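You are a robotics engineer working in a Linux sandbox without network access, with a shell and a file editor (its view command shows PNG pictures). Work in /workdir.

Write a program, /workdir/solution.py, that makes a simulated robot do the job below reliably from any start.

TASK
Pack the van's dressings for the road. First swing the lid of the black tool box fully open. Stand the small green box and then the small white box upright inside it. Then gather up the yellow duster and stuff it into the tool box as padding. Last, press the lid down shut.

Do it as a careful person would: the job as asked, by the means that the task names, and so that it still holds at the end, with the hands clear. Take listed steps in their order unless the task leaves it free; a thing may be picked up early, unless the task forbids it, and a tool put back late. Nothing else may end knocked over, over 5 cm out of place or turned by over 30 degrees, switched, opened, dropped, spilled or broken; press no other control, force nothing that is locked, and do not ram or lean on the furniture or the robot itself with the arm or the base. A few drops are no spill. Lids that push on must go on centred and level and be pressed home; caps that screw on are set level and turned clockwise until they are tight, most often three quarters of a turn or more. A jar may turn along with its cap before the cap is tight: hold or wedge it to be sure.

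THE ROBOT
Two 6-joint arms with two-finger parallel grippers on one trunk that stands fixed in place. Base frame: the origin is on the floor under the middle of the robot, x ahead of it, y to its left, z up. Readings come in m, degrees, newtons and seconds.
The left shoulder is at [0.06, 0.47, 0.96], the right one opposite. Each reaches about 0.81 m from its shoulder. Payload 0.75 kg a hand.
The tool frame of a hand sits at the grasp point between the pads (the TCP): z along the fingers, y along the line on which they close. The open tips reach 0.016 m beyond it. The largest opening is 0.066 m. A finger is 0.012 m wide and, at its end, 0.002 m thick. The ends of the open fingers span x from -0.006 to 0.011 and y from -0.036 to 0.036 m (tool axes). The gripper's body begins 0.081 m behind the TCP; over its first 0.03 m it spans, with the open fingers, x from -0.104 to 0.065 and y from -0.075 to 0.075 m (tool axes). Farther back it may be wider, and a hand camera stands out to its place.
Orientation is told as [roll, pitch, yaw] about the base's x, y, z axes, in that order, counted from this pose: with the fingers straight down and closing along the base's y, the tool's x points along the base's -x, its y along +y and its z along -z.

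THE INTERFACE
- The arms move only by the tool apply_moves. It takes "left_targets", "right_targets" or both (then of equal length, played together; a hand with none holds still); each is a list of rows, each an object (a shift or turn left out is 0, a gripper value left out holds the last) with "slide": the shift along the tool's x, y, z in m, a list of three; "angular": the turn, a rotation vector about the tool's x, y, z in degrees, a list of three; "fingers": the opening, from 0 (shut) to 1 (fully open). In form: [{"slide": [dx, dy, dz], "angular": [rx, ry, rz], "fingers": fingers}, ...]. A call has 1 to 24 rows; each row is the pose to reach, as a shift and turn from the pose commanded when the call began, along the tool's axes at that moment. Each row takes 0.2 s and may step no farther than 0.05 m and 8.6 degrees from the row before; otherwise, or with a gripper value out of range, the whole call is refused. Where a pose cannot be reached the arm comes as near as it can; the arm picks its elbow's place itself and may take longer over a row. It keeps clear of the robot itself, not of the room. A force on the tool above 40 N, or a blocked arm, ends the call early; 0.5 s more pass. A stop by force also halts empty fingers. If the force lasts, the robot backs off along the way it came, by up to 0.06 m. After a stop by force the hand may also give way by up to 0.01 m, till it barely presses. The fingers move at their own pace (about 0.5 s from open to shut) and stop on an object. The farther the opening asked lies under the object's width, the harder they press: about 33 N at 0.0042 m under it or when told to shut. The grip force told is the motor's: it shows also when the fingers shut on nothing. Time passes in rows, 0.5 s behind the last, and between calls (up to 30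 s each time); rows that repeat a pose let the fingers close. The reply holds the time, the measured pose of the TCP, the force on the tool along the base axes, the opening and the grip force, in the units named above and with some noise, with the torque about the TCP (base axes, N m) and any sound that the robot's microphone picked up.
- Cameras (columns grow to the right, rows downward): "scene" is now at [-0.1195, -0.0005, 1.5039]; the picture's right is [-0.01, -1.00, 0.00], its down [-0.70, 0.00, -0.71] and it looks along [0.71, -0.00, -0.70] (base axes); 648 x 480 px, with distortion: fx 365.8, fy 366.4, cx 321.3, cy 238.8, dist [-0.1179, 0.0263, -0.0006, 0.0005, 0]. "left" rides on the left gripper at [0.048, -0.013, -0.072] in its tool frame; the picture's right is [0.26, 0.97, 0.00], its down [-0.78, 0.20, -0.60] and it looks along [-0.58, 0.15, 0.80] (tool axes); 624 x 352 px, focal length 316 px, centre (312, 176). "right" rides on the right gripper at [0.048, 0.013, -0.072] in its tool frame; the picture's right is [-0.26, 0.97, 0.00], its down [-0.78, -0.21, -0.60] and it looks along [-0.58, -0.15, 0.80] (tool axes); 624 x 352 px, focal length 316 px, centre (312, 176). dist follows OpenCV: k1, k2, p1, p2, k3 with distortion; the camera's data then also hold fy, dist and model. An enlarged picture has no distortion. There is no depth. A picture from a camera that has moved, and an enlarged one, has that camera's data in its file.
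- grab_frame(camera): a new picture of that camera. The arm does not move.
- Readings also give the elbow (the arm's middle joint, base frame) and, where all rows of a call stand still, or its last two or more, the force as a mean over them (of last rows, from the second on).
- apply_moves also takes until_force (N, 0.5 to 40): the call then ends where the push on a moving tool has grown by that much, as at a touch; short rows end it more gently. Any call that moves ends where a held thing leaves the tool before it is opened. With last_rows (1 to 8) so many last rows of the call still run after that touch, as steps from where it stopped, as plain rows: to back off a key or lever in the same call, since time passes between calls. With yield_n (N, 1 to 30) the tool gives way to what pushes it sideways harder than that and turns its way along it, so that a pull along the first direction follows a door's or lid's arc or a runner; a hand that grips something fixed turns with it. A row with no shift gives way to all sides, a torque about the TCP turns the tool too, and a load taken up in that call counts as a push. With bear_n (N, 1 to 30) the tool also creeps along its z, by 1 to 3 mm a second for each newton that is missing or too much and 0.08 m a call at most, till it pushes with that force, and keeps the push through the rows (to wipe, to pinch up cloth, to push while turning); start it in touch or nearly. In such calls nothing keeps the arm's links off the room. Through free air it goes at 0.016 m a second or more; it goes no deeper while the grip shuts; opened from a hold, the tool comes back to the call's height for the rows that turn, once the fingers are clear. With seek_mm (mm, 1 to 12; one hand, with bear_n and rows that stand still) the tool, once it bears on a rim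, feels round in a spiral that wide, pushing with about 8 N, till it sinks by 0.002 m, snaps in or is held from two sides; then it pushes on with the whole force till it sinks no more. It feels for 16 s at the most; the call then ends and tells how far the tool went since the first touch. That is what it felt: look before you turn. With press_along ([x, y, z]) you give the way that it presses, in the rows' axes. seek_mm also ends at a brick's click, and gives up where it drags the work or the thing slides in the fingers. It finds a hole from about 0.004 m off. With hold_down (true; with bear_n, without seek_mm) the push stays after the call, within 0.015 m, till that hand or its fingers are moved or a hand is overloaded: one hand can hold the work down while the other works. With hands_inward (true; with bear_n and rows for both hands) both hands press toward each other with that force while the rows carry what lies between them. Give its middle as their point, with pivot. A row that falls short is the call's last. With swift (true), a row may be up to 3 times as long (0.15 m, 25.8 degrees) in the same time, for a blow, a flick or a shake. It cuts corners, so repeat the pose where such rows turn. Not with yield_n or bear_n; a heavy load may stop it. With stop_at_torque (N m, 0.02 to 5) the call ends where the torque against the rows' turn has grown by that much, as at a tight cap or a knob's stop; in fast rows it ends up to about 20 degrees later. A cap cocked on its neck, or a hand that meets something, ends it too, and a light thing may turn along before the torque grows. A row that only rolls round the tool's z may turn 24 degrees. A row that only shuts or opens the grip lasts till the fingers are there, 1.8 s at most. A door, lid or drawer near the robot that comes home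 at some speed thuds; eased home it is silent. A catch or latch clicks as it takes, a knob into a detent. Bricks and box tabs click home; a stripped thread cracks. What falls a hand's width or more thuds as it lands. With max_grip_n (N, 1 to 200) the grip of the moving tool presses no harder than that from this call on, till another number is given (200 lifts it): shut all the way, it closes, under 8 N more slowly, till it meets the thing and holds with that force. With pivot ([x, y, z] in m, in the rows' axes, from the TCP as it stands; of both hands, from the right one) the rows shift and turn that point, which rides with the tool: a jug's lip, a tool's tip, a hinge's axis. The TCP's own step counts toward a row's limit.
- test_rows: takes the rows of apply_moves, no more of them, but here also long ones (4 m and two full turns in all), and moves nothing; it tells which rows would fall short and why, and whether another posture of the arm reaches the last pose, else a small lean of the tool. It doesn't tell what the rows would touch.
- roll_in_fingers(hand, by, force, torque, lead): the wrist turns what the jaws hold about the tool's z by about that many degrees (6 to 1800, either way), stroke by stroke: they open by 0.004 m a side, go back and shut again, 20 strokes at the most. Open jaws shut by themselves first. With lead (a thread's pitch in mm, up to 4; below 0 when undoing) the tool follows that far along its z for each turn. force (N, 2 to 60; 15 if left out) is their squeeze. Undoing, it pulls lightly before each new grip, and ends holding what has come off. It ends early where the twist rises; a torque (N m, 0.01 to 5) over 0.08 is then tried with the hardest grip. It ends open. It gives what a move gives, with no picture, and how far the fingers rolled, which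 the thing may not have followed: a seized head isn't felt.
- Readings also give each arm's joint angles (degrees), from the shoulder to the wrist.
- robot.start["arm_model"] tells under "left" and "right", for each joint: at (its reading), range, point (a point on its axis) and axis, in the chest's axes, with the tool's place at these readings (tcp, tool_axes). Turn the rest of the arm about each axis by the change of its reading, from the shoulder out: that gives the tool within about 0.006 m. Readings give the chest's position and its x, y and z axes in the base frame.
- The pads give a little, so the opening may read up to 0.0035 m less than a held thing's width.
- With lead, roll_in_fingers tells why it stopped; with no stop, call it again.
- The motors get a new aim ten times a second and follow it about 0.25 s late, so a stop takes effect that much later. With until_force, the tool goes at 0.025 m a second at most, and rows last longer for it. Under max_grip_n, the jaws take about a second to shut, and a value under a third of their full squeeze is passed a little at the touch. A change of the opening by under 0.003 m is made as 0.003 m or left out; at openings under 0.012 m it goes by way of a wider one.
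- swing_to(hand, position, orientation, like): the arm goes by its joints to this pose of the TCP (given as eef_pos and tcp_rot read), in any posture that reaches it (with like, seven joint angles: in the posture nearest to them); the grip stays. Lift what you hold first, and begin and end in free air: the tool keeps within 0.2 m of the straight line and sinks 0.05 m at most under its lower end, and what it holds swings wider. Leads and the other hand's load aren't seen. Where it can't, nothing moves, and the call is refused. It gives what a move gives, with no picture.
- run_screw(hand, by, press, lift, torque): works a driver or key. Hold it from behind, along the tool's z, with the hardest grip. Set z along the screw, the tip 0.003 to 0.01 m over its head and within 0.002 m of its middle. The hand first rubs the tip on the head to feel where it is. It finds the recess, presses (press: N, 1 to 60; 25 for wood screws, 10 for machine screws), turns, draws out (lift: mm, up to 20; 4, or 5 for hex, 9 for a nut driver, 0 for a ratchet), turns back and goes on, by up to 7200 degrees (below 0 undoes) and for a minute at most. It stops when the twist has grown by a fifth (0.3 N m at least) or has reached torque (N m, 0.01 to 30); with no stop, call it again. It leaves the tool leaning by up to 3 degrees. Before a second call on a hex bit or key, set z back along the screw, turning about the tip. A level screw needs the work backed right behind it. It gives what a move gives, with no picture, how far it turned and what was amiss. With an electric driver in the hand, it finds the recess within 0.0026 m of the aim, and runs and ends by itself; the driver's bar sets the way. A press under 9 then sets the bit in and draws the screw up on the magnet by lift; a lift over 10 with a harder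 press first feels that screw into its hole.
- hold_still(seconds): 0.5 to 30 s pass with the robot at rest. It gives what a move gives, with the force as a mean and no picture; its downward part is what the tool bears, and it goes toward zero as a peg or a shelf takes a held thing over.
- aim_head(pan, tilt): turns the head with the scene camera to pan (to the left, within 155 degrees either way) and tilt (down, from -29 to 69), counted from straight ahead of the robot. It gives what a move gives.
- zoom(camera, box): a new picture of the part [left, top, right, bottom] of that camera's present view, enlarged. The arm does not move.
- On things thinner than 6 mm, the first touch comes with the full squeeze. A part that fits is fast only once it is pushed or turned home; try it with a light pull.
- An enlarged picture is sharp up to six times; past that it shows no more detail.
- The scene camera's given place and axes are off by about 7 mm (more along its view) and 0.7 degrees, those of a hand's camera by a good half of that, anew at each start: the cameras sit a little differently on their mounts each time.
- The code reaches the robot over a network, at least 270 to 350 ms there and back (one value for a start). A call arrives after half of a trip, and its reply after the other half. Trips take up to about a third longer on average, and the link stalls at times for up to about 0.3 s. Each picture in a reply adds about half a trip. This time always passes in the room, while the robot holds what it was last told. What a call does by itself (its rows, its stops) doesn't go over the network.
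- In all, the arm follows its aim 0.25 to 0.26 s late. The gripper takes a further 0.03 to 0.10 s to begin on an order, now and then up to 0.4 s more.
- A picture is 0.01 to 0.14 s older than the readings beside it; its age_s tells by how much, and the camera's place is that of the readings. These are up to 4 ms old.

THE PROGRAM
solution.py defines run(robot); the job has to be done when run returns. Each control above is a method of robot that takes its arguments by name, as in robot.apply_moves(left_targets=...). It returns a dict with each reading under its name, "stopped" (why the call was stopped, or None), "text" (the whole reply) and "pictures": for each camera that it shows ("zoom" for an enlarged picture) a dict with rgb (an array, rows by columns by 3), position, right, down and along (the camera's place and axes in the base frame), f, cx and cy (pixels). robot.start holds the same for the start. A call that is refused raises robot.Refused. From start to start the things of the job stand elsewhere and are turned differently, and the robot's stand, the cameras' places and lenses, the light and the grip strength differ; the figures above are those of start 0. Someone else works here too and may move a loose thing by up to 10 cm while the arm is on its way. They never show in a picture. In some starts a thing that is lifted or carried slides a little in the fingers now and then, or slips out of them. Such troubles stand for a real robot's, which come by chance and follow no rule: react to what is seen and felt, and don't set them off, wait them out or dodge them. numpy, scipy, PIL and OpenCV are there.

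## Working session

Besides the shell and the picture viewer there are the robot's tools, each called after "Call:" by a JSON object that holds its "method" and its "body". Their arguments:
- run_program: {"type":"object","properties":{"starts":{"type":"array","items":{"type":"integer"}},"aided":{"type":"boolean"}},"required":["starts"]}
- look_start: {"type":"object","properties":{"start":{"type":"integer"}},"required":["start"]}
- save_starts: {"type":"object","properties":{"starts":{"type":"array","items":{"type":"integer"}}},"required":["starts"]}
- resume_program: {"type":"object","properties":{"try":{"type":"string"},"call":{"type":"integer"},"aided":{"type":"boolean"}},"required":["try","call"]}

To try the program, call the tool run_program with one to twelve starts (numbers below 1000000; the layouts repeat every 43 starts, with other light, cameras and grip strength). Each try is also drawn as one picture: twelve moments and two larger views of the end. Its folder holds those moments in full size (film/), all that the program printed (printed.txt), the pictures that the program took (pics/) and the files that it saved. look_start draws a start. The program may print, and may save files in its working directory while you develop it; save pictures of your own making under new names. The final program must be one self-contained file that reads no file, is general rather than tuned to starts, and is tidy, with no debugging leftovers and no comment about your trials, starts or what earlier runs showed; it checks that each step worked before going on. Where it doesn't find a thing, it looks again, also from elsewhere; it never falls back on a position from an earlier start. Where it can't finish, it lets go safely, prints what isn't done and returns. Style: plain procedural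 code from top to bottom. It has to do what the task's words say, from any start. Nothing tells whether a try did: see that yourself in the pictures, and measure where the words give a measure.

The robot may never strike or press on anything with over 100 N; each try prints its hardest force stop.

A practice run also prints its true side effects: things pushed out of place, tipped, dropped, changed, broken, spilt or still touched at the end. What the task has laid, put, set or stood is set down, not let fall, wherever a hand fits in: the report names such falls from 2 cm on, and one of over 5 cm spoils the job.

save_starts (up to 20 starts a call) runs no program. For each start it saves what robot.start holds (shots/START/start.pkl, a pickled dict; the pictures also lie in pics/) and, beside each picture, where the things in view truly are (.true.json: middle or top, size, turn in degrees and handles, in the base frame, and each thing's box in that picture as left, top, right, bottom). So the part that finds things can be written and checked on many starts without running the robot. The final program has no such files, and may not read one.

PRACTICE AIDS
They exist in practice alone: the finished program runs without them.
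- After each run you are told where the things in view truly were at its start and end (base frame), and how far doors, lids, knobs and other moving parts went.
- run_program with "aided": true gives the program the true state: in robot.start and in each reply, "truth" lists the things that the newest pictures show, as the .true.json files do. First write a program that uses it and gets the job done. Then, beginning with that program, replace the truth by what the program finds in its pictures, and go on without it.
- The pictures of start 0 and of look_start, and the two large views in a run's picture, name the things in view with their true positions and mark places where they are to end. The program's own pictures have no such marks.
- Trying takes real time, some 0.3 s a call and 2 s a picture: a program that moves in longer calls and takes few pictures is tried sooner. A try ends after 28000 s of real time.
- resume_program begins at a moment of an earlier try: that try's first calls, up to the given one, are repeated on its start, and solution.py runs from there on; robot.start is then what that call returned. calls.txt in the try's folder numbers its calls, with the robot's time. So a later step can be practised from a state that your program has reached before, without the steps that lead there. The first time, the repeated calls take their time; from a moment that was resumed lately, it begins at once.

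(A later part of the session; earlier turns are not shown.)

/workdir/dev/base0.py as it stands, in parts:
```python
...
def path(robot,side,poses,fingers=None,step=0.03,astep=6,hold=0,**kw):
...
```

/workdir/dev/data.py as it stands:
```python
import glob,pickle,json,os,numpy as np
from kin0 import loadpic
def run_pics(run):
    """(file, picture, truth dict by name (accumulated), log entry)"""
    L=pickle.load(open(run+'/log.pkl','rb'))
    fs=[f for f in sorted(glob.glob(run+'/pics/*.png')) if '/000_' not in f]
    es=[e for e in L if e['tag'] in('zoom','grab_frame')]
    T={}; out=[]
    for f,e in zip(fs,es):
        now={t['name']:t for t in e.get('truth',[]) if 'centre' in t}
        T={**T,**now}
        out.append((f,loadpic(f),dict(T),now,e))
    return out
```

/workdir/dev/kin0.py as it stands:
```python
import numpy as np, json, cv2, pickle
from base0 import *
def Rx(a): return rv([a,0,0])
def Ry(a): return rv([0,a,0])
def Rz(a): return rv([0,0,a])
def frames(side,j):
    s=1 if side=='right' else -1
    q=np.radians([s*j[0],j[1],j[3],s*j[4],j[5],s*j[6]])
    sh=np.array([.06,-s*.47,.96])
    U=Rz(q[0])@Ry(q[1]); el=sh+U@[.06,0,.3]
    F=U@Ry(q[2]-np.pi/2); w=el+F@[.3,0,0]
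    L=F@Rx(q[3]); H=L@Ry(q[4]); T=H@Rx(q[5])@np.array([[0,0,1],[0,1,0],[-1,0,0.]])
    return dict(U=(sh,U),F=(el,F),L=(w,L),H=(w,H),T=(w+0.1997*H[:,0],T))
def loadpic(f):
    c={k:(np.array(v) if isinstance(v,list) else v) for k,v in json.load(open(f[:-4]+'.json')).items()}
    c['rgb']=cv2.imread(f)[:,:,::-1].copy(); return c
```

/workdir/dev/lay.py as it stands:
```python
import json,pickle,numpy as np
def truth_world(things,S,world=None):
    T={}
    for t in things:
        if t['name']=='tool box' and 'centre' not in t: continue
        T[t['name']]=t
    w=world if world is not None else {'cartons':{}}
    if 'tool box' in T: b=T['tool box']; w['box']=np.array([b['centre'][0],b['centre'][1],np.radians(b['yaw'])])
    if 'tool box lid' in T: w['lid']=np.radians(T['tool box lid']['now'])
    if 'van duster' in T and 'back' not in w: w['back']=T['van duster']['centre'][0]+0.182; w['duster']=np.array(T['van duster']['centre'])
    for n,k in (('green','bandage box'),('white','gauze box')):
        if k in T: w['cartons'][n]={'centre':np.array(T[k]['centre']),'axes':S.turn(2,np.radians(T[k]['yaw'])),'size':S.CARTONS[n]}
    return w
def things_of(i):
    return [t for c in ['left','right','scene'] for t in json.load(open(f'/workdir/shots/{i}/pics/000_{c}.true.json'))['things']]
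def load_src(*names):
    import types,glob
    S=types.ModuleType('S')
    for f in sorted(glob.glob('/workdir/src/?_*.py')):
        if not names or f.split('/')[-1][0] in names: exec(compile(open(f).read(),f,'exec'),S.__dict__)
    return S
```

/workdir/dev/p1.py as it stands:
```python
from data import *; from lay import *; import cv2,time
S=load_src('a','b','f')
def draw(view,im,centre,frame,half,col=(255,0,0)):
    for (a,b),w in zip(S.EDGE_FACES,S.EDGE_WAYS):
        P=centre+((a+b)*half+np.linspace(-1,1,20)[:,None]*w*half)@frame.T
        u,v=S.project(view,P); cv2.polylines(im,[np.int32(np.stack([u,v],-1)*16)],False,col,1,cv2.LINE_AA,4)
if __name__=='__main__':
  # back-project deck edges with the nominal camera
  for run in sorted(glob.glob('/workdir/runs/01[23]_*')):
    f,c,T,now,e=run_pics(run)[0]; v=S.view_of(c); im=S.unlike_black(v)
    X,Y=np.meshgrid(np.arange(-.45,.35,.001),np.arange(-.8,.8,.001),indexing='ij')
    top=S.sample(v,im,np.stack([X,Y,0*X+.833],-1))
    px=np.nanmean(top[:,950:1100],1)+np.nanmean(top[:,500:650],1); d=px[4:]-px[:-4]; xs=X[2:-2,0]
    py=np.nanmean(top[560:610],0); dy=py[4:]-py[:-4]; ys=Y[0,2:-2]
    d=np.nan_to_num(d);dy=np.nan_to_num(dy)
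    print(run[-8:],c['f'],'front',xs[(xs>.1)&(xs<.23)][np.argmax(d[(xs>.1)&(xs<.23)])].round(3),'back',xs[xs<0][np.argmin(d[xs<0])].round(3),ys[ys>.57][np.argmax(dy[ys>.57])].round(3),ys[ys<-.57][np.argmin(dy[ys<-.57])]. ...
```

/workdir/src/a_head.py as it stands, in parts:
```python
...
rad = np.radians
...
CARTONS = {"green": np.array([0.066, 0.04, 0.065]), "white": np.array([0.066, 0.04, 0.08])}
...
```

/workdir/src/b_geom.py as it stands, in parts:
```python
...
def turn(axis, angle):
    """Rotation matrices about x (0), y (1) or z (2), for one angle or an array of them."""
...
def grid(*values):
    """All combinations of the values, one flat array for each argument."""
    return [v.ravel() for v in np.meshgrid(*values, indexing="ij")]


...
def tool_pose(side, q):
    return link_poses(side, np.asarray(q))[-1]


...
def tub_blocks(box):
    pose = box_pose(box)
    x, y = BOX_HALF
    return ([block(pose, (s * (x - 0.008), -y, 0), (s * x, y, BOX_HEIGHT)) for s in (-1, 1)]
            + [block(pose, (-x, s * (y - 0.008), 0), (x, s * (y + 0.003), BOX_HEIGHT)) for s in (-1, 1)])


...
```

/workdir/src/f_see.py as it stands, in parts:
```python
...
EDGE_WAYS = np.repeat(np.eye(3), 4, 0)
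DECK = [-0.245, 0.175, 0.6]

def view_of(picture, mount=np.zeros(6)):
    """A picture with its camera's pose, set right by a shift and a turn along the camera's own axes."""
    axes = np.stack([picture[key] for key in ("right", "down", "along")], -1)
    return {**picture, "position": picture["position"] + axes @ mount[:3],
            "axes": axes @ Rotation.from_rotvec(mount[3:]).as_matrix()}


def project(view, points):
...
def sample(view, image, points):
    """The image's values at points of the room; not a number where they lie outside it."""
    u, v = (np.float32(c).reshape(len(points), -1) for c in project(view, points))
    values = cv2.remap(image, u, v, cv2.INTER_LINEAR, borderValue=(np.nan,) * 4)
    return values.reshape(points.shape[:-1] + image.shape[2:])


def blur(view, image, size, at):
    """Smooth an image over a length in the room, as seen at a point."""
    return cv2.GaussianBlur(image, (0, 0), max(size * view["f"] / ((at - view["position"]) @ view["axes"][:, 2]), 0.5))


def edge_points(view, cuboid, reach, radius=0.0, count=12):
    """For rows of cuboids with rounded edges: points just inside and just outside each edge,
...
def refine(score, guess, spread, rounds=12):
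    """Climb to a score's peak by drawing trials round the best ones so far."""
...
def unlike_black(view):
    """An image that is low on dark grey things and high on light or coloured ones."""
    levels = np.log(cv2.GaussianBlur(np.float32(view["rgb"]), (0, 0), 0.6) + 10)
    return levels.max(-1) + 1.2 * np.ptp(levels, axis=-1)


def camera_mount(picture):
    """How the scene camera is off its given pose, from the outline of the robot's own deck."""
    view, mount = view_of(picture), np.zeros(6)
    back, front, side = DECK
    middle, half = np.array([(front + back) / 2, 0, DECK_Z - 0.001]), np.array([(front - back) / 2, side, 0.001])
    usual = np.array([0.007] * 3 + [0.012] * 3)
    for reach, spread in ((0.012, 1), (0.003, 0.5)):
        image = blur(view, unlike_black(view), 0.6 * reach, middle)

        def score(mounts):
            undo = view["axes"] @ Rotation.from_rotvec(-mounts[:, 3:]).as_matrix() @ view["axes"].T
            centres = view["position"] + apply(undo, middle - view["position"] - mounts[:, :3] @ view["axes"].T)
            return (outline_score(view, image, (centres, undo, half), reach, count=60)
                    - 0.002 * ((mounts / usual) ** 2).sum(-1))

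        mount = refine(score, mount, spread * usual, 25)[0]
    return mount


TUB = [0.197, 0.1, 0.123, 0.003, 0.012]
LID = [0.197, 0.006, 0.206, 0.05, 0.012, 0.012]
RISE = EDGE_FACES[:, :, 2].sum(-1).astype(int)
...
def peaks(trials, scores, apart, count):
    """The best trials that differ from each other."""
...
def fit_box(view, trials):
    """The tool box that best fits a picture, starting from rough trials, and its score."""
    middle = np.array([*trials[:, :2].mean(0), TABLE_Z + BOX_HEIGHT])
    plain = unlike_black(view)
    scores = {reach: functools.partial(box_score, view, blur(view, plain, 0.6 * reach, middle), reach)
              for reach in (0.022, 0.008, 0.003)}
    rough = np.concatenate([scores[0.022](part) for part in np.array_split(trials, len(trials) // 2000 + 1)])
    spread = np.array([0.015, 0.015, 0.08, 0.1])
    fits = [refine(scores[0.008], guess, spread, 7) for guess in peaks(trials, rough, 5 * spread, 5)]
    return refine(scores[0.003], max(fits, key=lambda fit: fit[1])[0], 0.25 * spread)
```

View /workdir/pics/s1.png

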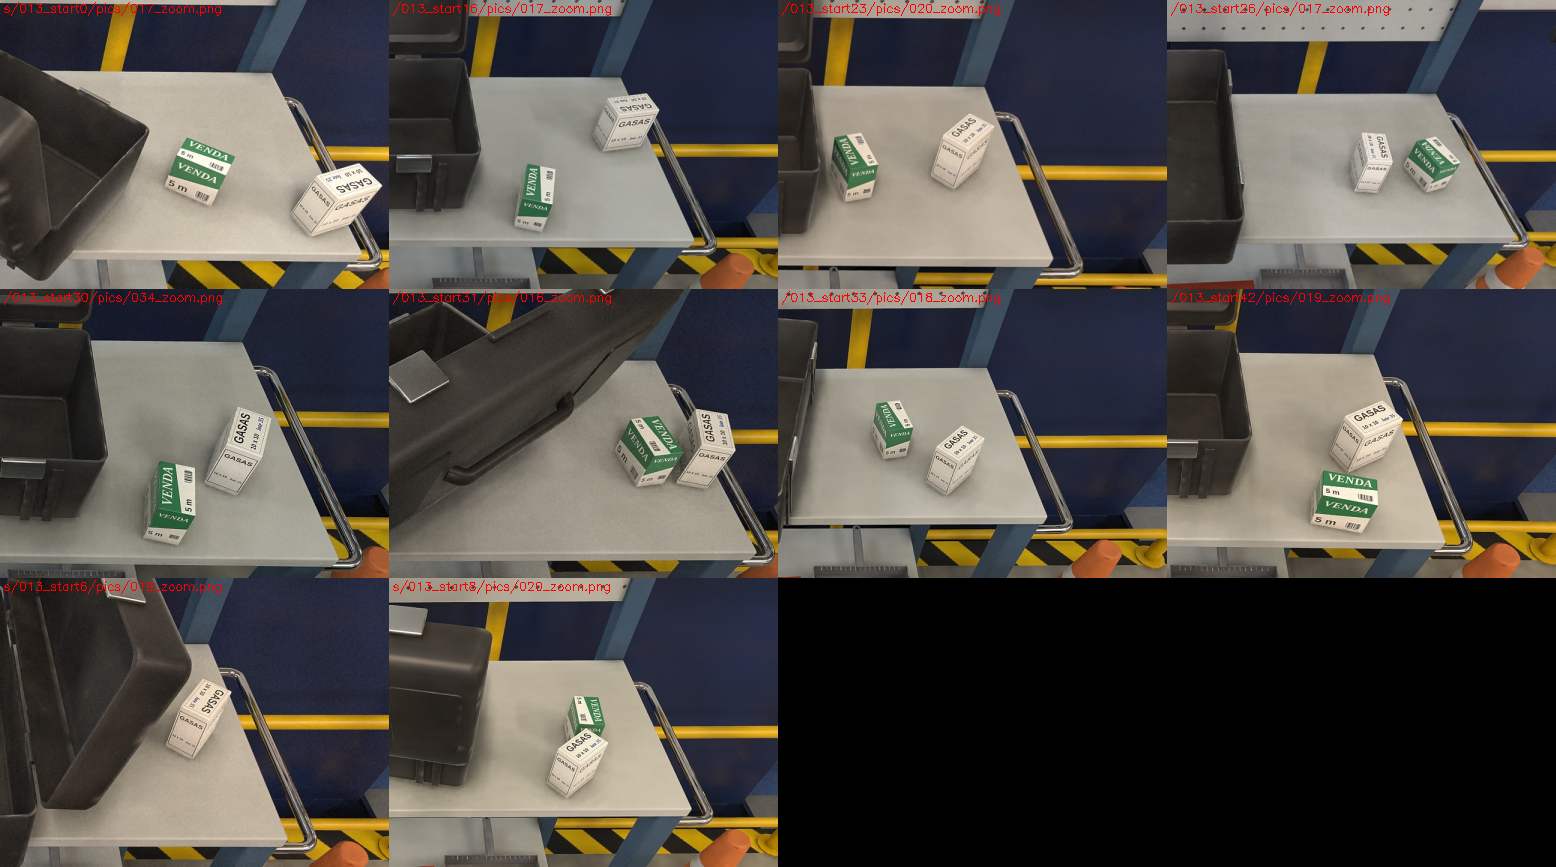

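View /workdir/pics/s2.png

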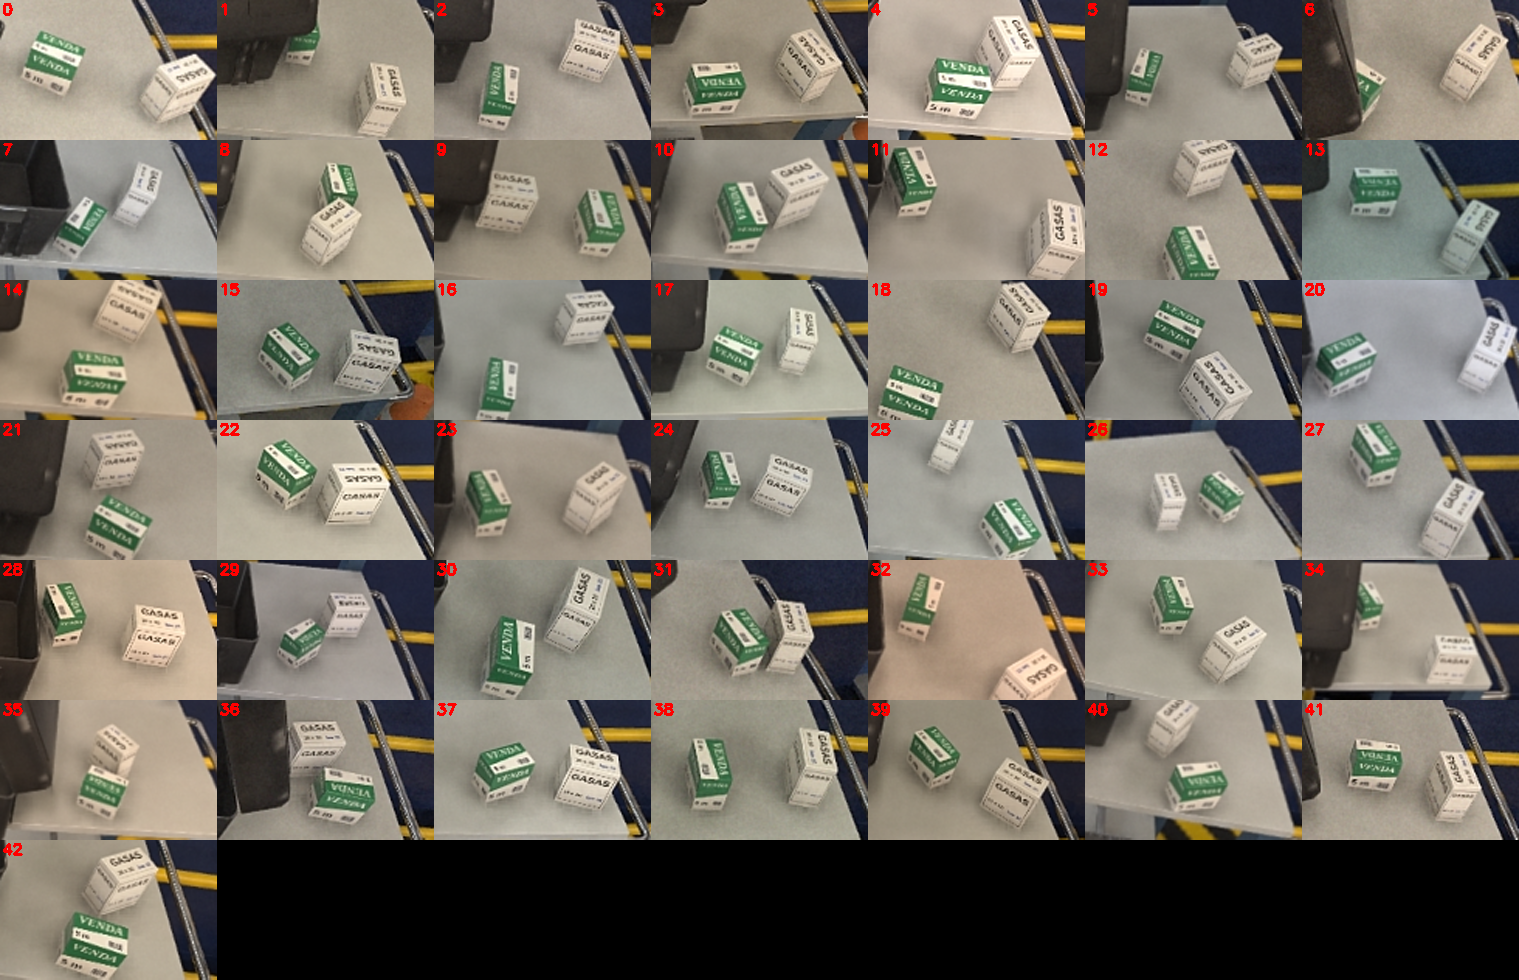

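```bash
cd /workdir && python3 - <<'E'
s=open('src/f_see.py').read()
s=s.replace("DECK = [-0.245, 0.175, 0.6]","DECK = [-0.244, 0.175, 0.602]")
s=s.replace("TUB = [0.197, 0.1, 0.123, 0.003, 0.012]\nLID = [0.197, 0.006, 0.206, 0.05, 0.012, 0.012]","TUB = [0.199, 0.1, 0.121, 0.003, 0.014]\nLID = [0.199, 0.003, 0.207, 0.05, 0.01, 0.009]")
s=s.replace('''def blur(view, image, size, at):
    """Smooth an image over a length in the room, as seen at a point."""
    return cv2.GaussianBlur(image, (0, 0), max(size * view["f"] / ((at - view["position"]) @ view["axes"][:, 2]), 0.5))
''','''def pixels_per_metre(view, point):
    return view["f"] / max((point - view["position"]) @ view["axes"][:, 2], 0.08)


def blur(image, pixels):
    return cv2.GaussianBlur(np.float32(image), (0, 0), max(pixels, 0.5))


def disc(pixels):
    return cv2.getStructuringElement(cv2.MORPH_ELLIPSE, (2 * max(round(pixels), 1) + 1,) * 2)
''')
s=s.replace("blur(view, unlike_black(view), 0.6 * reach, middle)","blur(unlike_black(view), 0.6 * reach * pixels_per_metre(view, middle))")
s=s.replace("blur(view, plain, 0.6 * reach, middle)","blur(plain, 0.6 * reach * pixels_per_metre(view, middle))")
s+='''

def balanced(view):
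    """The logarithms of red, green and blue, counted from the white of the picture."""
    levels = np.log(blur(view["rgb"], 0.5) + 10)
    least = levels.min(-1)
    return levels - np.median(levels[least >= np.percentile(least, 88)], 0)


def carton_images(view, name, scale):
    """The picture with the print wiped off, and how much each place looks like the named carton."""
    levels = balanced(view)
    plain = cv2.morphologyEx(levels, cv2.MORPH_CLOSE, disc(0.002 * scale))
    red, green, blue = np.moveaxis(levels, -1, 0)
    paint = np.clip((np.minimum(green - red, 2 * (green - blue)) - 0.2) / 0.2, 0, 1) * (green > -2.1)
    paint = np.minimum(3 * blur(paint, 0.008 * scale), 1)
    paper = (plain[..., 1] > -1.1) & (np.ptp(plain, axis=-1) < 0.25)
    ink = np.clip((plain[..., 1] - green - 0.05) / 0.2, 0, 1) * paper
    ink = np.minimum(9 * blur(ink, 0.005 * scale), 1)
    likeness = np.maximum(paint, 0.6 * ink) if name == "green" else ink * blur(paper, 0.002 * scale) - paint
    return plain, np.float32(likeness)


def carton_cuboids(name, trials):
    """Cartons given as (x, y, z, yaw, lean about x, lean about y)."""
    return trials[:, :3], turn(0, trials[:, 4]) @ turn(1, trials[:, 5]) @ turn(2, trials[:, 3]), CARTONS[name] / 2


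def carton_likeness(view, likeness, name, trials):
    centres, frames, half = carton_cuboids(name, trials)
    inside = 0.7 * half * np.array(list(itertools.product((-1, 0, 1), repeat=3)))
    return np.nan_to_num(sample(view, likeness, centres[:, None] + inside @ np.swapaxes(frames, -1, -2))).mean(-1)


def carton_score(view, plain, likeness, name, reach, trials):
    """How well cartons' edges and faces match a picture; parts behind dark things count a little."""
    inner, outer, lengths, faces = edge_points(view, carton_cuboids(name, trials), reach)
    inner, outer = (sample(view, plain, points).reshape(len(trials), 12, 3, 4, 3).mean(-2) for points in (inner, outer))
    step = np.tanh(np.abs(outer - inner).mean(-1) / 0.12)
    hidden = ~(inner[..., 1] > -1.6) | np.isnan(step)
    weights = lengths * (faces > 0)
    edges = (np.where(hidden, 0.3, step).mean(-1) * weights).sum(-1) / weights.sum(-1)
    return 0.5 * edges + 0.5 * carton_likeness(view, likeness, name, trials)


def fit_carton(view, name, places, loose):
    """The upright carton that best fits a picture near any of these middles, and its score."""
    scale = pixels_per_metre(view, places.mean(0))
    plain, likeness = carton_images(view, name, scale)
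    rough, fine = (functools.partial(carton_score, view, blur(plain, 0.5 * reach * scale), likeness, name, reach)
                   for reach in (0.004, 0.0016))
    trials = np.column_stack([places, np.zeros((len(places), 3))])
    x, y, yaw = grid(np.linspace(-0.018, 0.018, 7), np.linspace(-0.018, 0.018, 7), rad(np.arange(0, 180, 15)))
    around = np.column_stack([x, y, 0 * x, yaw, 0 * x, 0 * x])
    trials = np.vstack([t + around for t in peaks(trials, carton_likeness(view, likeness, name, trials), 0.03, 4)])
    spread = np.array([0.003, 0.003, 0.004 * loose, 0.1, 0.03 * loose, 0.03 * loose])
    fits = [refine(fine, guess, spread, 8) for guess in peaks(trials, rough(trials), [0.008, 0.008, 0.02, 0.3, 1, 1], 5)]
    return max(fits, key=lambda fit: fit[1])
'''
open('src/f_see.py','w').write(s)
E
cat > dev/p6.py <<'E'
from p1 import *
import sys
def mount_of(run,P):
    f=run+'/mount.npy'
    if not os.path.exists(f): np.save(f,S.camera_mount(P[0][1]))
    return np.load(f)
def places(x0,x1,y0,y1,z):
    x,y=S.grid(np.arange(x0,x1,.01),np.arange(y0,y1,.01)); return np.stack([x,y,0*x+z],-1)
def crop(v,im,P,half,size=220):
    u,w=map(int,S.project(v,P)); u=np.clip(u,0,im.shape[1]); w=np.clip(w,0,im.shape[0])
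    return cv2.resize(cv2.copyMakeBorder(im,half,half,half,half,0)[w:w+2*half,u:u+2*half],(size,size),interpolation=cv2.INTER_AREA)
def sheet(ims,cols,name='s1'):
    ims=ims+[ims[0]*0]*(-len(ims)%cols)
    cv2.imwrite(f'../pics/{name}.png',np.vstack([np.hstack(ims[i:i+cols]) for i in range(0,len(ims),cols)])[:,:,::-1])
if __name__=='__main__':
  ims=[];E=[]
  for run in sorted(glob.glob('/workdir/runs/013_*')):
    P=run_pics(run); m=mount_of(run,P); hands=0
    for f,c,T,now,e in P:
        w=truth_world(T.values(),S)
        if e['tag']=='zoom' and e['args']['box'][3]-e['args']['box'][1]<200: todo=list(S.CARTONS); v=S.view_of(c,m); hand=0
        elif e['args']['camera']=='right': todo=[list(S.CARTONS)[hands]]; hands+=1; v=S.view_of(c); hand=1
        else: continue
        for n in todo:
            k=w['cartons'][n]; cx,cy,cz=k['centre']; t=time.time()
            pl=places(cx-.12,cx+.12,cy-.12,cy+.12,cz) if hand else places(w['back']-.365,w['back'],-.55,-.05,cz)
            fit,sc=S.fit_carton(v,n,pl,hand)
            dy=(np.degrees(fit[3]-np.arctan2(k['axes'][1,0],k['axes'][0,0]))+90)%180-90
            print(run[-7:],f[-13:-4],n,((fit[:3]-k['centre'])*1e3).round(0),'%.0f'%dy,np.degrees(fit[4:]).round(0),'%.2f %.1fs'%(sc,time.time()-t))
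            im=c['rgb'].copy(); cu=S.carton_cuboids(n,fit[None]); draw(v,im,cu[0][0],cu[1][0],cu[2])
            ims.append(crop(v,im,k['centre'],150 if hand else 80,190))
  sheet(ims,8)
E
cd dev; time python3 p6.py
```

```text
_start0 /017_zoom green [-4. -1.  0.] -1 [0. 0.] 0.92 0.9s
_start0 /017_zoom white [-5. -1.  0.] -0 [0. 0.] 0.86 0.9s
_start0 024_right green [ 9. -1. -4.] 2 [-5. -4.] 0.89 0.9s
_start0 028_right white [ 5.  1. -1.] 3 [-1. -4.] 0.93 0.9s
start16 /017_zoom green [-5.  3.  0.] -1 [0. 0.] 0.89 0.7s
start16 /017_zoom white [-5.  2.  0.] -1 [0. 0.] 0.88 0.5s
start16 021_right green [  2.  -4. -11.] 2 [1. 0.] 0.92 0.6s
start16 023_right white [-0. -6. -9.] 4 [-1. -2.] 0.95 0.8s
start23 /020_zoom green [-4.  3.  0.] -1 [0. 0.] 0.86 0.7s
start23 /020_zoom white [-4.  4.  0.] 2 [0. 0.] 0.79 0.9s
start23 025_right green [ 35.   0. -14.] 2 [ 1. -1.] 0.87 0.8s
start23 028_right white [-1. -4. -7.] 2 [2. 1.] 0.93 0.9s
start26 /017_zoom green [-1.  2.  0.] 0 [0. 0.] 0.88 0.5s
start26 /017_zoom white [-4.  2.  0.] -2 [0. 0.] 0.80 0.5s
start26 022_right green [-85.  45.   9.] -10 [-1. 14.] 0.62 0.5s
start26 025_right white [-3.  1. -7.] 3 [-7.  2.] 0.99 0.8s
start30 /034_zoom green [-4. -3.  0.] 1 [0. 0.] 0.84 0.8s
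start30 /034_zoom white [-5. -2.  0.] -1 [0. 0.] 0.90 0.9s
start30 040_right green [  3.  -4. -13.] 1 [1. 1.] 0.92 0.9s
start30 044_right white [ 1.  2. -9.] 0 [ 4. -3.] 0.91 0.9s
start31 /016_zoom green [-4. -0.  0.] 1 [0. 0.] 0.87 0.9s
start31 /016_zoom white [-3. -0.  0.] 2 [0. 0.] 0.87 1.0s
start31 019_right green [-7.  4. -9.] 3 [-6.  6.] 0.89 0.9s
start31 022_right white [6. 9. 4.] -1 [ 3. -3.] 0.93 0.9s
start33 /018_zoom green [-3.  2.  0.] -4 [0. 0.] 0.84 0.9s
start33 /018_zoom white [-3.  3.  0.] 1 [0. 0.] 0.84 0.5s
start33 024_right green [ 2. 16.  1.] 0 [7. 3.] 0.90 0.5s
start33 030_right white [ 4. -0. -2.] -2 [-1. -5.] 0.86 0.6s
start42 /019_zoom green [-4. -2.  0.] 0 [0. 0.] 0.88 0.9s
start42 /019_zoom white [-4. -2.  0.] 1 [0. 0.] 0.91 0.9s
start42 023_right green [ 5. -5. -7.] -3 [-2. -6.] 0.82 0.6s
start42 026_right white [ 1. -1. -5.] -0 [-3. -3.] 0.99 0.8s
_start6 /019_zoom green [  64. -173.    0.] 89 [0. 0.] 0.66 0.9s
_start6 /019_zoom white [-5.  1.  0.] 2 [0. 0.] 0.86 0.9s
_start6 023_right green [ 6. -3. -8.] -4 [4. 3.] 0.84 0.7s
_start6 028_right white [-5. 17. -9.] -2 [ 4. -0.] 0.93 0.8s
_start8 /020_zoom green [-5.  1.  0.] -1 [0. 0.] 0.71 0.5s
_start8 /020_zoom white [-4.  0.  0.] 1 [0. 0.] 0.84 0.5s
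_start8 026_right green [-8. -7. -6.] 2 [-3.  1.] 0.79 0.7s
_start8 032_right white [-2.  2. -3.] 0 [4. 4.] 0.99 0.8s
real	0m49.536s
user	0m31.313s
sys	0m1.068s
```

View /workdir/pics/s1.png

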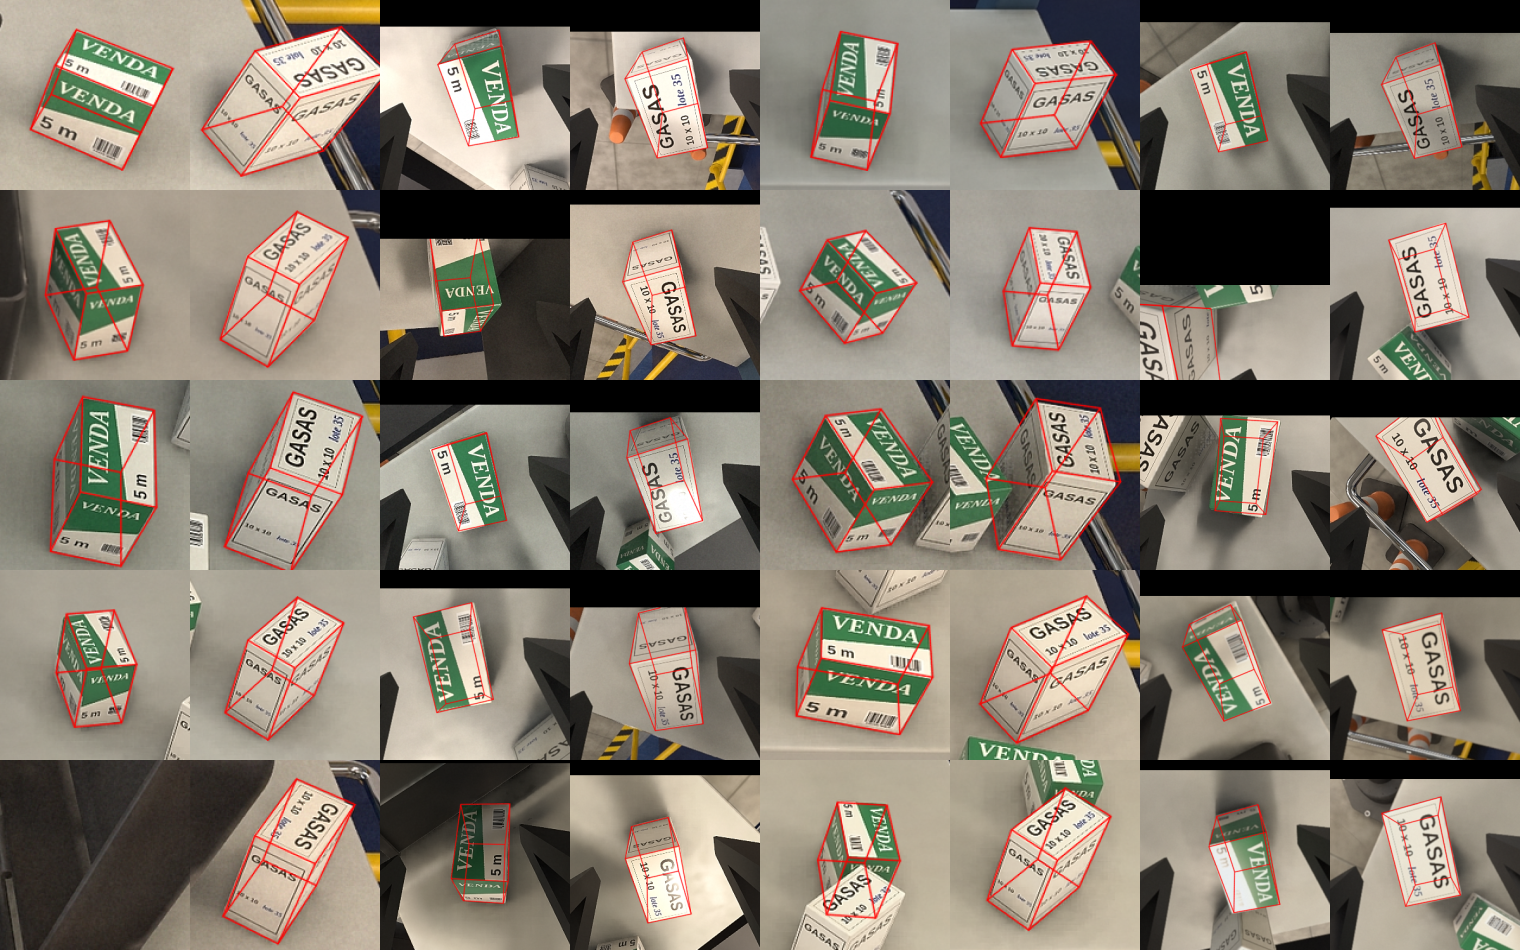

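```bash
cd /workdir && sed -i 's/likeness = np.maximum(paint, 0.6 \* ink) if/likeness = np.maximum(paint, ink * np.minimum(3 * blur(paint, 0.01 * scale), 1)) if/' src/f_see.py && cat > dev/p7.py <<'E'
from p6 import *
from scipy.spatial.transform import Rotation as R
A=[]
for run in sorted(glob.glob('/workdir/runs/013_*')):
    P=run_pics(run); hands=0
    for f,c,T,now,e in P:
        w=truth_world(T.values(),S)
        if e['args']['camera']!='right': continue
        n=list(S.CARTONS)[hands]; hands+=1; v=S.view_of(c)
        k=w['cartons'][n]; cx,cy,cz=k['centre']
        fit,sc=S.fit_carton(v,n,places(cx-.12,cx+.12,cy-.12,cy+.12,cz),1)
        tcp=np.array(e['right_eef_pos']); ax=R.from_euler('xyz',e['right_tcp_rot'],degrees=True).as_matrix()@S.FINGERS_DOWN
        L=S.turn(0,fit[4])@S.turn(1,fit[5]); h=S.UP*S.CARTONS[n][2]/2
        top=fit[:3]+L@h; top2=tcp+L.T@(top-tcp); tt=k['centre']+h
        print(run[-7:],f[-13:-10],n,'tool axes: raw',((top-tt)@ax*1e3).round(0),'corrected',((top2-tt)@ax*1e3).round(0),'lean',(np.degrees([fit[4],fit[5],0])@ax).round(0),'%.2f'%sc,np.round(e['right_joint angles']))
E
cd dev; python3 p7.py; python3 showlog.py ../runs/013_start23 15 26
```

```text
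15 ap r 31.3 [300 -469 1154] e [1 1 -3] F [12 1 9] g0.0/18
16 zoom scene
17 zoom scene
18 ap r 34.2 [300 -469 1154] e [1 1 -3] F [11 0 7] g66.0/0
19 ap r 38.3 [425 -173 972] e [-3 0 0] F [2 4 6] g66.0/0
20 ap r 39.5 [427 -174 970] e [-1 -1 -1] F [-10 -9 -1] g66.0/0
21 grab_frame right
22 ap r 45.9 [476 -269 1008] e [-1 -1 -2] F [-19 -8 -8] g66.0/0
23 grab_frame right
24 ap r 49.8 [302 -470 1154] e [3 0 -3] F [12 0 10] g66.0/0
25 zoom scene
   # plan_lid_push left room -0.027 pick None cpu 0.3
   # plan_lid_pinch right room 0.02 pick None cpu 0.3
26 ap r 52.2 [302 -471 1154] e [3 -1 -4] F [11 1 8] g56.1/0Traceback (most recent call last):
  File "/workdir/dev/p7.py", line 12, in <module>
    tcp=np.array(e['right_eef_pos']); ax=R.from_euler('xyz',e['right_tcp_rot'],degrees=True).as_matrix()@S.FINGERS_DOWN
                 ~^^^^^^^^^^^^^^^^^
KeyError: 'right_eef_pos'
```

```bash
cd /workdir/dev && python3 - <<'E'
s=open('data.py').read()
s=s.replace("    es=[e for e in L","    last={}\n    for e in L:\n        last={k:v for k,v in {**last,**e}.items() if k.startswith(('left_','right_'))}; e.update(last)\n    es=[e for e in L")
open('data.py','w').write(s)
E
python3 p7.py; python3 -c "
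from data import *
for f,c,T,now,e in run_pics('/workdir/runs/013_start23'): print(f[-14:],now.get('bandage box',{}).get('centre'))"
```

```text
_start0 024 green tool axes: raw [6. 5. 4.] corrected [8. 0. 5.] lean [-5. -2. -0.] 0.91 [ 28.   9.   0.  91.  -0.  80. 150.]
_start0 028 white tool axes: raw [1. 2. 1.] corrected [ 3. -1.  2.] lean [-4. -2.  0.] 0.93 [  7. -13.   0. 114.  -0.  80.  78.]
start16 021 green tool axes: raw [-6. -3. 11.] corrected [-7. -4. 11.] lean [-1.  0. -0.] 0.95 [36. 11.  0. 90. 12. 89. 50.]
start16 023 white tool axes: raw [-4. -2.  9.] corrected [-3. -4. 10.] lean [-2. -2.  0.] 0.95 [14. 16.  0. 78. -0. 86. 94.]
start23 025 green tool axes: raw [-13. -19.  24.] corrected [-21. -20.  20.] lean [-2.  5.  2.] 0.89 [ 41.   2.   0. 117. -17.  17.  21.]
start23 028 white tool axes: raw [-4. -4.  7.] corrected [-6. -5.  6.] lean [-1.  2. -0.] 0.93 [26. 21.  0. 71.  0. 88. 70.]
start26 022 green tool axes: raw [-37. -51.  55.] corrected [-29. -50.  54.] lean [ 1. -4. -0.] 0.56 [  7.   6.   0.  96.  -0.  79. 160.]
start26 025 white tool axes: raw [-2.  6.  8.] corrected [-3. 13.  6.] lean [6. 2. 4.] 0.99 [ 16.  28.   0.  64.  11. 115.  23.]
start30 040 green tool axes: raw [-7. -4. 11.] corrected [-1. -5. 13.] lean [-1. -5. -0.] 0.95 [ 42.  -7.   0. 111.  12.  84.  54.]
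start30 044 white tool axes: raw [-1.  2.  9.] corrected [-2.  7.  9.] lean [ 5.  1. -0.] 0.91 [  23.  -10.    0.  111.   -0.   80. -130.]
start31 019 green tool axes: raw [-4.  8.  7.] corrected [-11.   9.   6.] lean [1. 5. 1.] 0.91 [ 18.  21.   0.  77.  -6. 112. -11.]
start31 022 white tool axes: raw [ 3.  7. -3.] corrected [ 4.  3. -3.] lean [-4. -1. -2.] 0.93 [ -7.  16.   0.  84.  14. 107.  28.]
start33 024 green tool axes: raw [  4. -11.   4.] corrected [3. 1. 5.] lean [11.  0.  7.] 0.94 [  40.   15.    0.   88.  -18.   51. -142.]
start33 030 white tool axes: raw [0. 1. 2.] corrected [ 4. -1.  4.] lean [-3. -4.  1.] 0.86 [ 43.  10.   0.  89. -15.  81.  92.]
start42 023 green tool axes: raw [ 3. -3.  7.] corrected [3. 3. 7.] lean [ 6. -0.  0.] 0.82 [ 42. -11.   0. 115.   0.  76. -26.]
start42 026 white tool axes: raw [ 1. -0.  6.] corrected [ 5. -2.  7.] lean [-1. -4. -0.] 0.99 [19.  3.  0. 98. 15. 83. 79.]
_start6 023 green tool axes: raw [-15.   9.  11.] corrected [-15.  13.  10.] lean [2. 1. 3.] 0.90 [ 35. -14.   0. 140.  96.  24.  68.]
_start6 028 white tool axes: raw [-13.  -8.  10.] corrected [-10.  -4.  12.] lean [ 4. -3. -0.] 0.93 [  20.    8.    0.   90.    0.   82. -121.]
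_start8 026 green tool axes: raw [-7.  7.  5.] corrected [-6.  5.  7.] lean [-2. -1.  0.] 0.84 [  19.   29.    0.   61.   -0.   90. -156.]
_start8 032 white tool axes: raw [-3.  0.  3.] corrected [-8.  1.  1.] lean [1. 6. 0.] 0.99 [15. 15.  0. 85. 27. 94. 64.]
/004_scene.png [0.478, -0.139, 0.912]
/006_scene.png [0.478, -0.139, 0.912]
s/007_zoom.png [0.478, -0.139, 0.912]
s/019_zoom.png [0.478, -0.139, 0.912]
s/020_zoom.png [0.478, -0.139, 0.912]
/025_right.png [0.478, -0.139, 0.912]
/028_right.png [0.478, -0.139, 0.912]
s/030_zoom.png [0.478, -0.139, 0.912]
s/051_zoom.png [0.478, -0.139, 0.912]
s/058_zoom.png [0.478, -0.139, 0.912]
```

```bash
cd /workdir && cat > dev/p8.py <<'E'
from p6 import *
ims=[]
for run,nm,n in (('013_start23','025','green'),('013_start30','040','green'),('013_start16','023','white'),('013_start6','028','white')):
    for f,c,T,now,e in run_pics('/workdir/runs/'+run):
        if nm+'_' not in f[-14:]: continue
        w=truth_world(T.values(),S); v=S.view_of(c); k=w['cartons'][n]; cx,cy,cz=k['centre']
        fit,sc=S.fit_carton(v,n,places(cx-.12,cx+.12,cy-.12,cy+.12,cz),1)
        im=c['rgb'].copy(); cu=S.carton_cuboids(n,fit[None]); draw(v,im,cu[0][0],cu[1][0],cu[2]); draw(v,im,k['centre'],k['axes'],k['size']/2,(0,0,255))
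        for b in S.tub_blocks(w['box']): draw(v,im,*b,(0,255,255))
        draw(v,im,np.array([w['back']-.1825,0,.88]),np.eye(3),np.array([.1825,.8,0]),(255,255,0))
        p,ax=S.tool_pose('right',np.radians(np.delete(e['right_joint angles'],2)))
        for s in (-1,1):
            u,vv=S.project(v,p+ax@[0,s*.033,.016]); cv2.circle(im,(int(u),int(vv)),3,(0,255,0),-1)
        print(c['f'],c['cx'],c['cy'],(c['position']-p)@ax,now[{'green':'bandage box','white':'gauze box'}[n]])
        ims.append(cv2.resize(im,None,fx=1.25,fy=1.25))
sheet(ims,2)
E
cd dev; python3 p8.py
```

```text
315.9 312.0 176.0 [ 0.04813015  0.01189418 -0.07139613] {'name': 'bandage box', 'centre': [0.478, -0.139, 0.912], 'size': [0.066, 0.04, 0.065], 'yaw': 14.0, 'tilt': 0, 'foot_top_z': [0.88, 0.945]}
315.9 312.0 176.0 [ 0.04755126  0.01187145 -0.07129682] {'name': 'bandage box', 'centre': [0.247, -0.248, 0.912], 'size': [0.066, 0.04, 0.065], 'yaw': -14.0, 'tilt': 0, 'foot_top_z': [0.88, 0.945]}
315.9 312.0 176.0 [ 0.04726106  0.01211259 -0.07104988] {'name': 'gauze box', 'centre': [0.492, -0.383, 0.92], 'size': [0.066, 0.04, 0.08], 'yaw': 100.0, 'tilt': 0, 'foot_top_z': [0.88, 0.96]}
315.9 312.0 176.0 [ 0.04639157  0.01260842 -0.07109437] {'name': 'gauze box', 'centre': [0.405, -0.308, 0.92], 'size': [0.066, 0.04, 0.08], 'yaw': 141.0, 'tilt': 0, 'foot_top_z': [0.88, 0.96]}
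```

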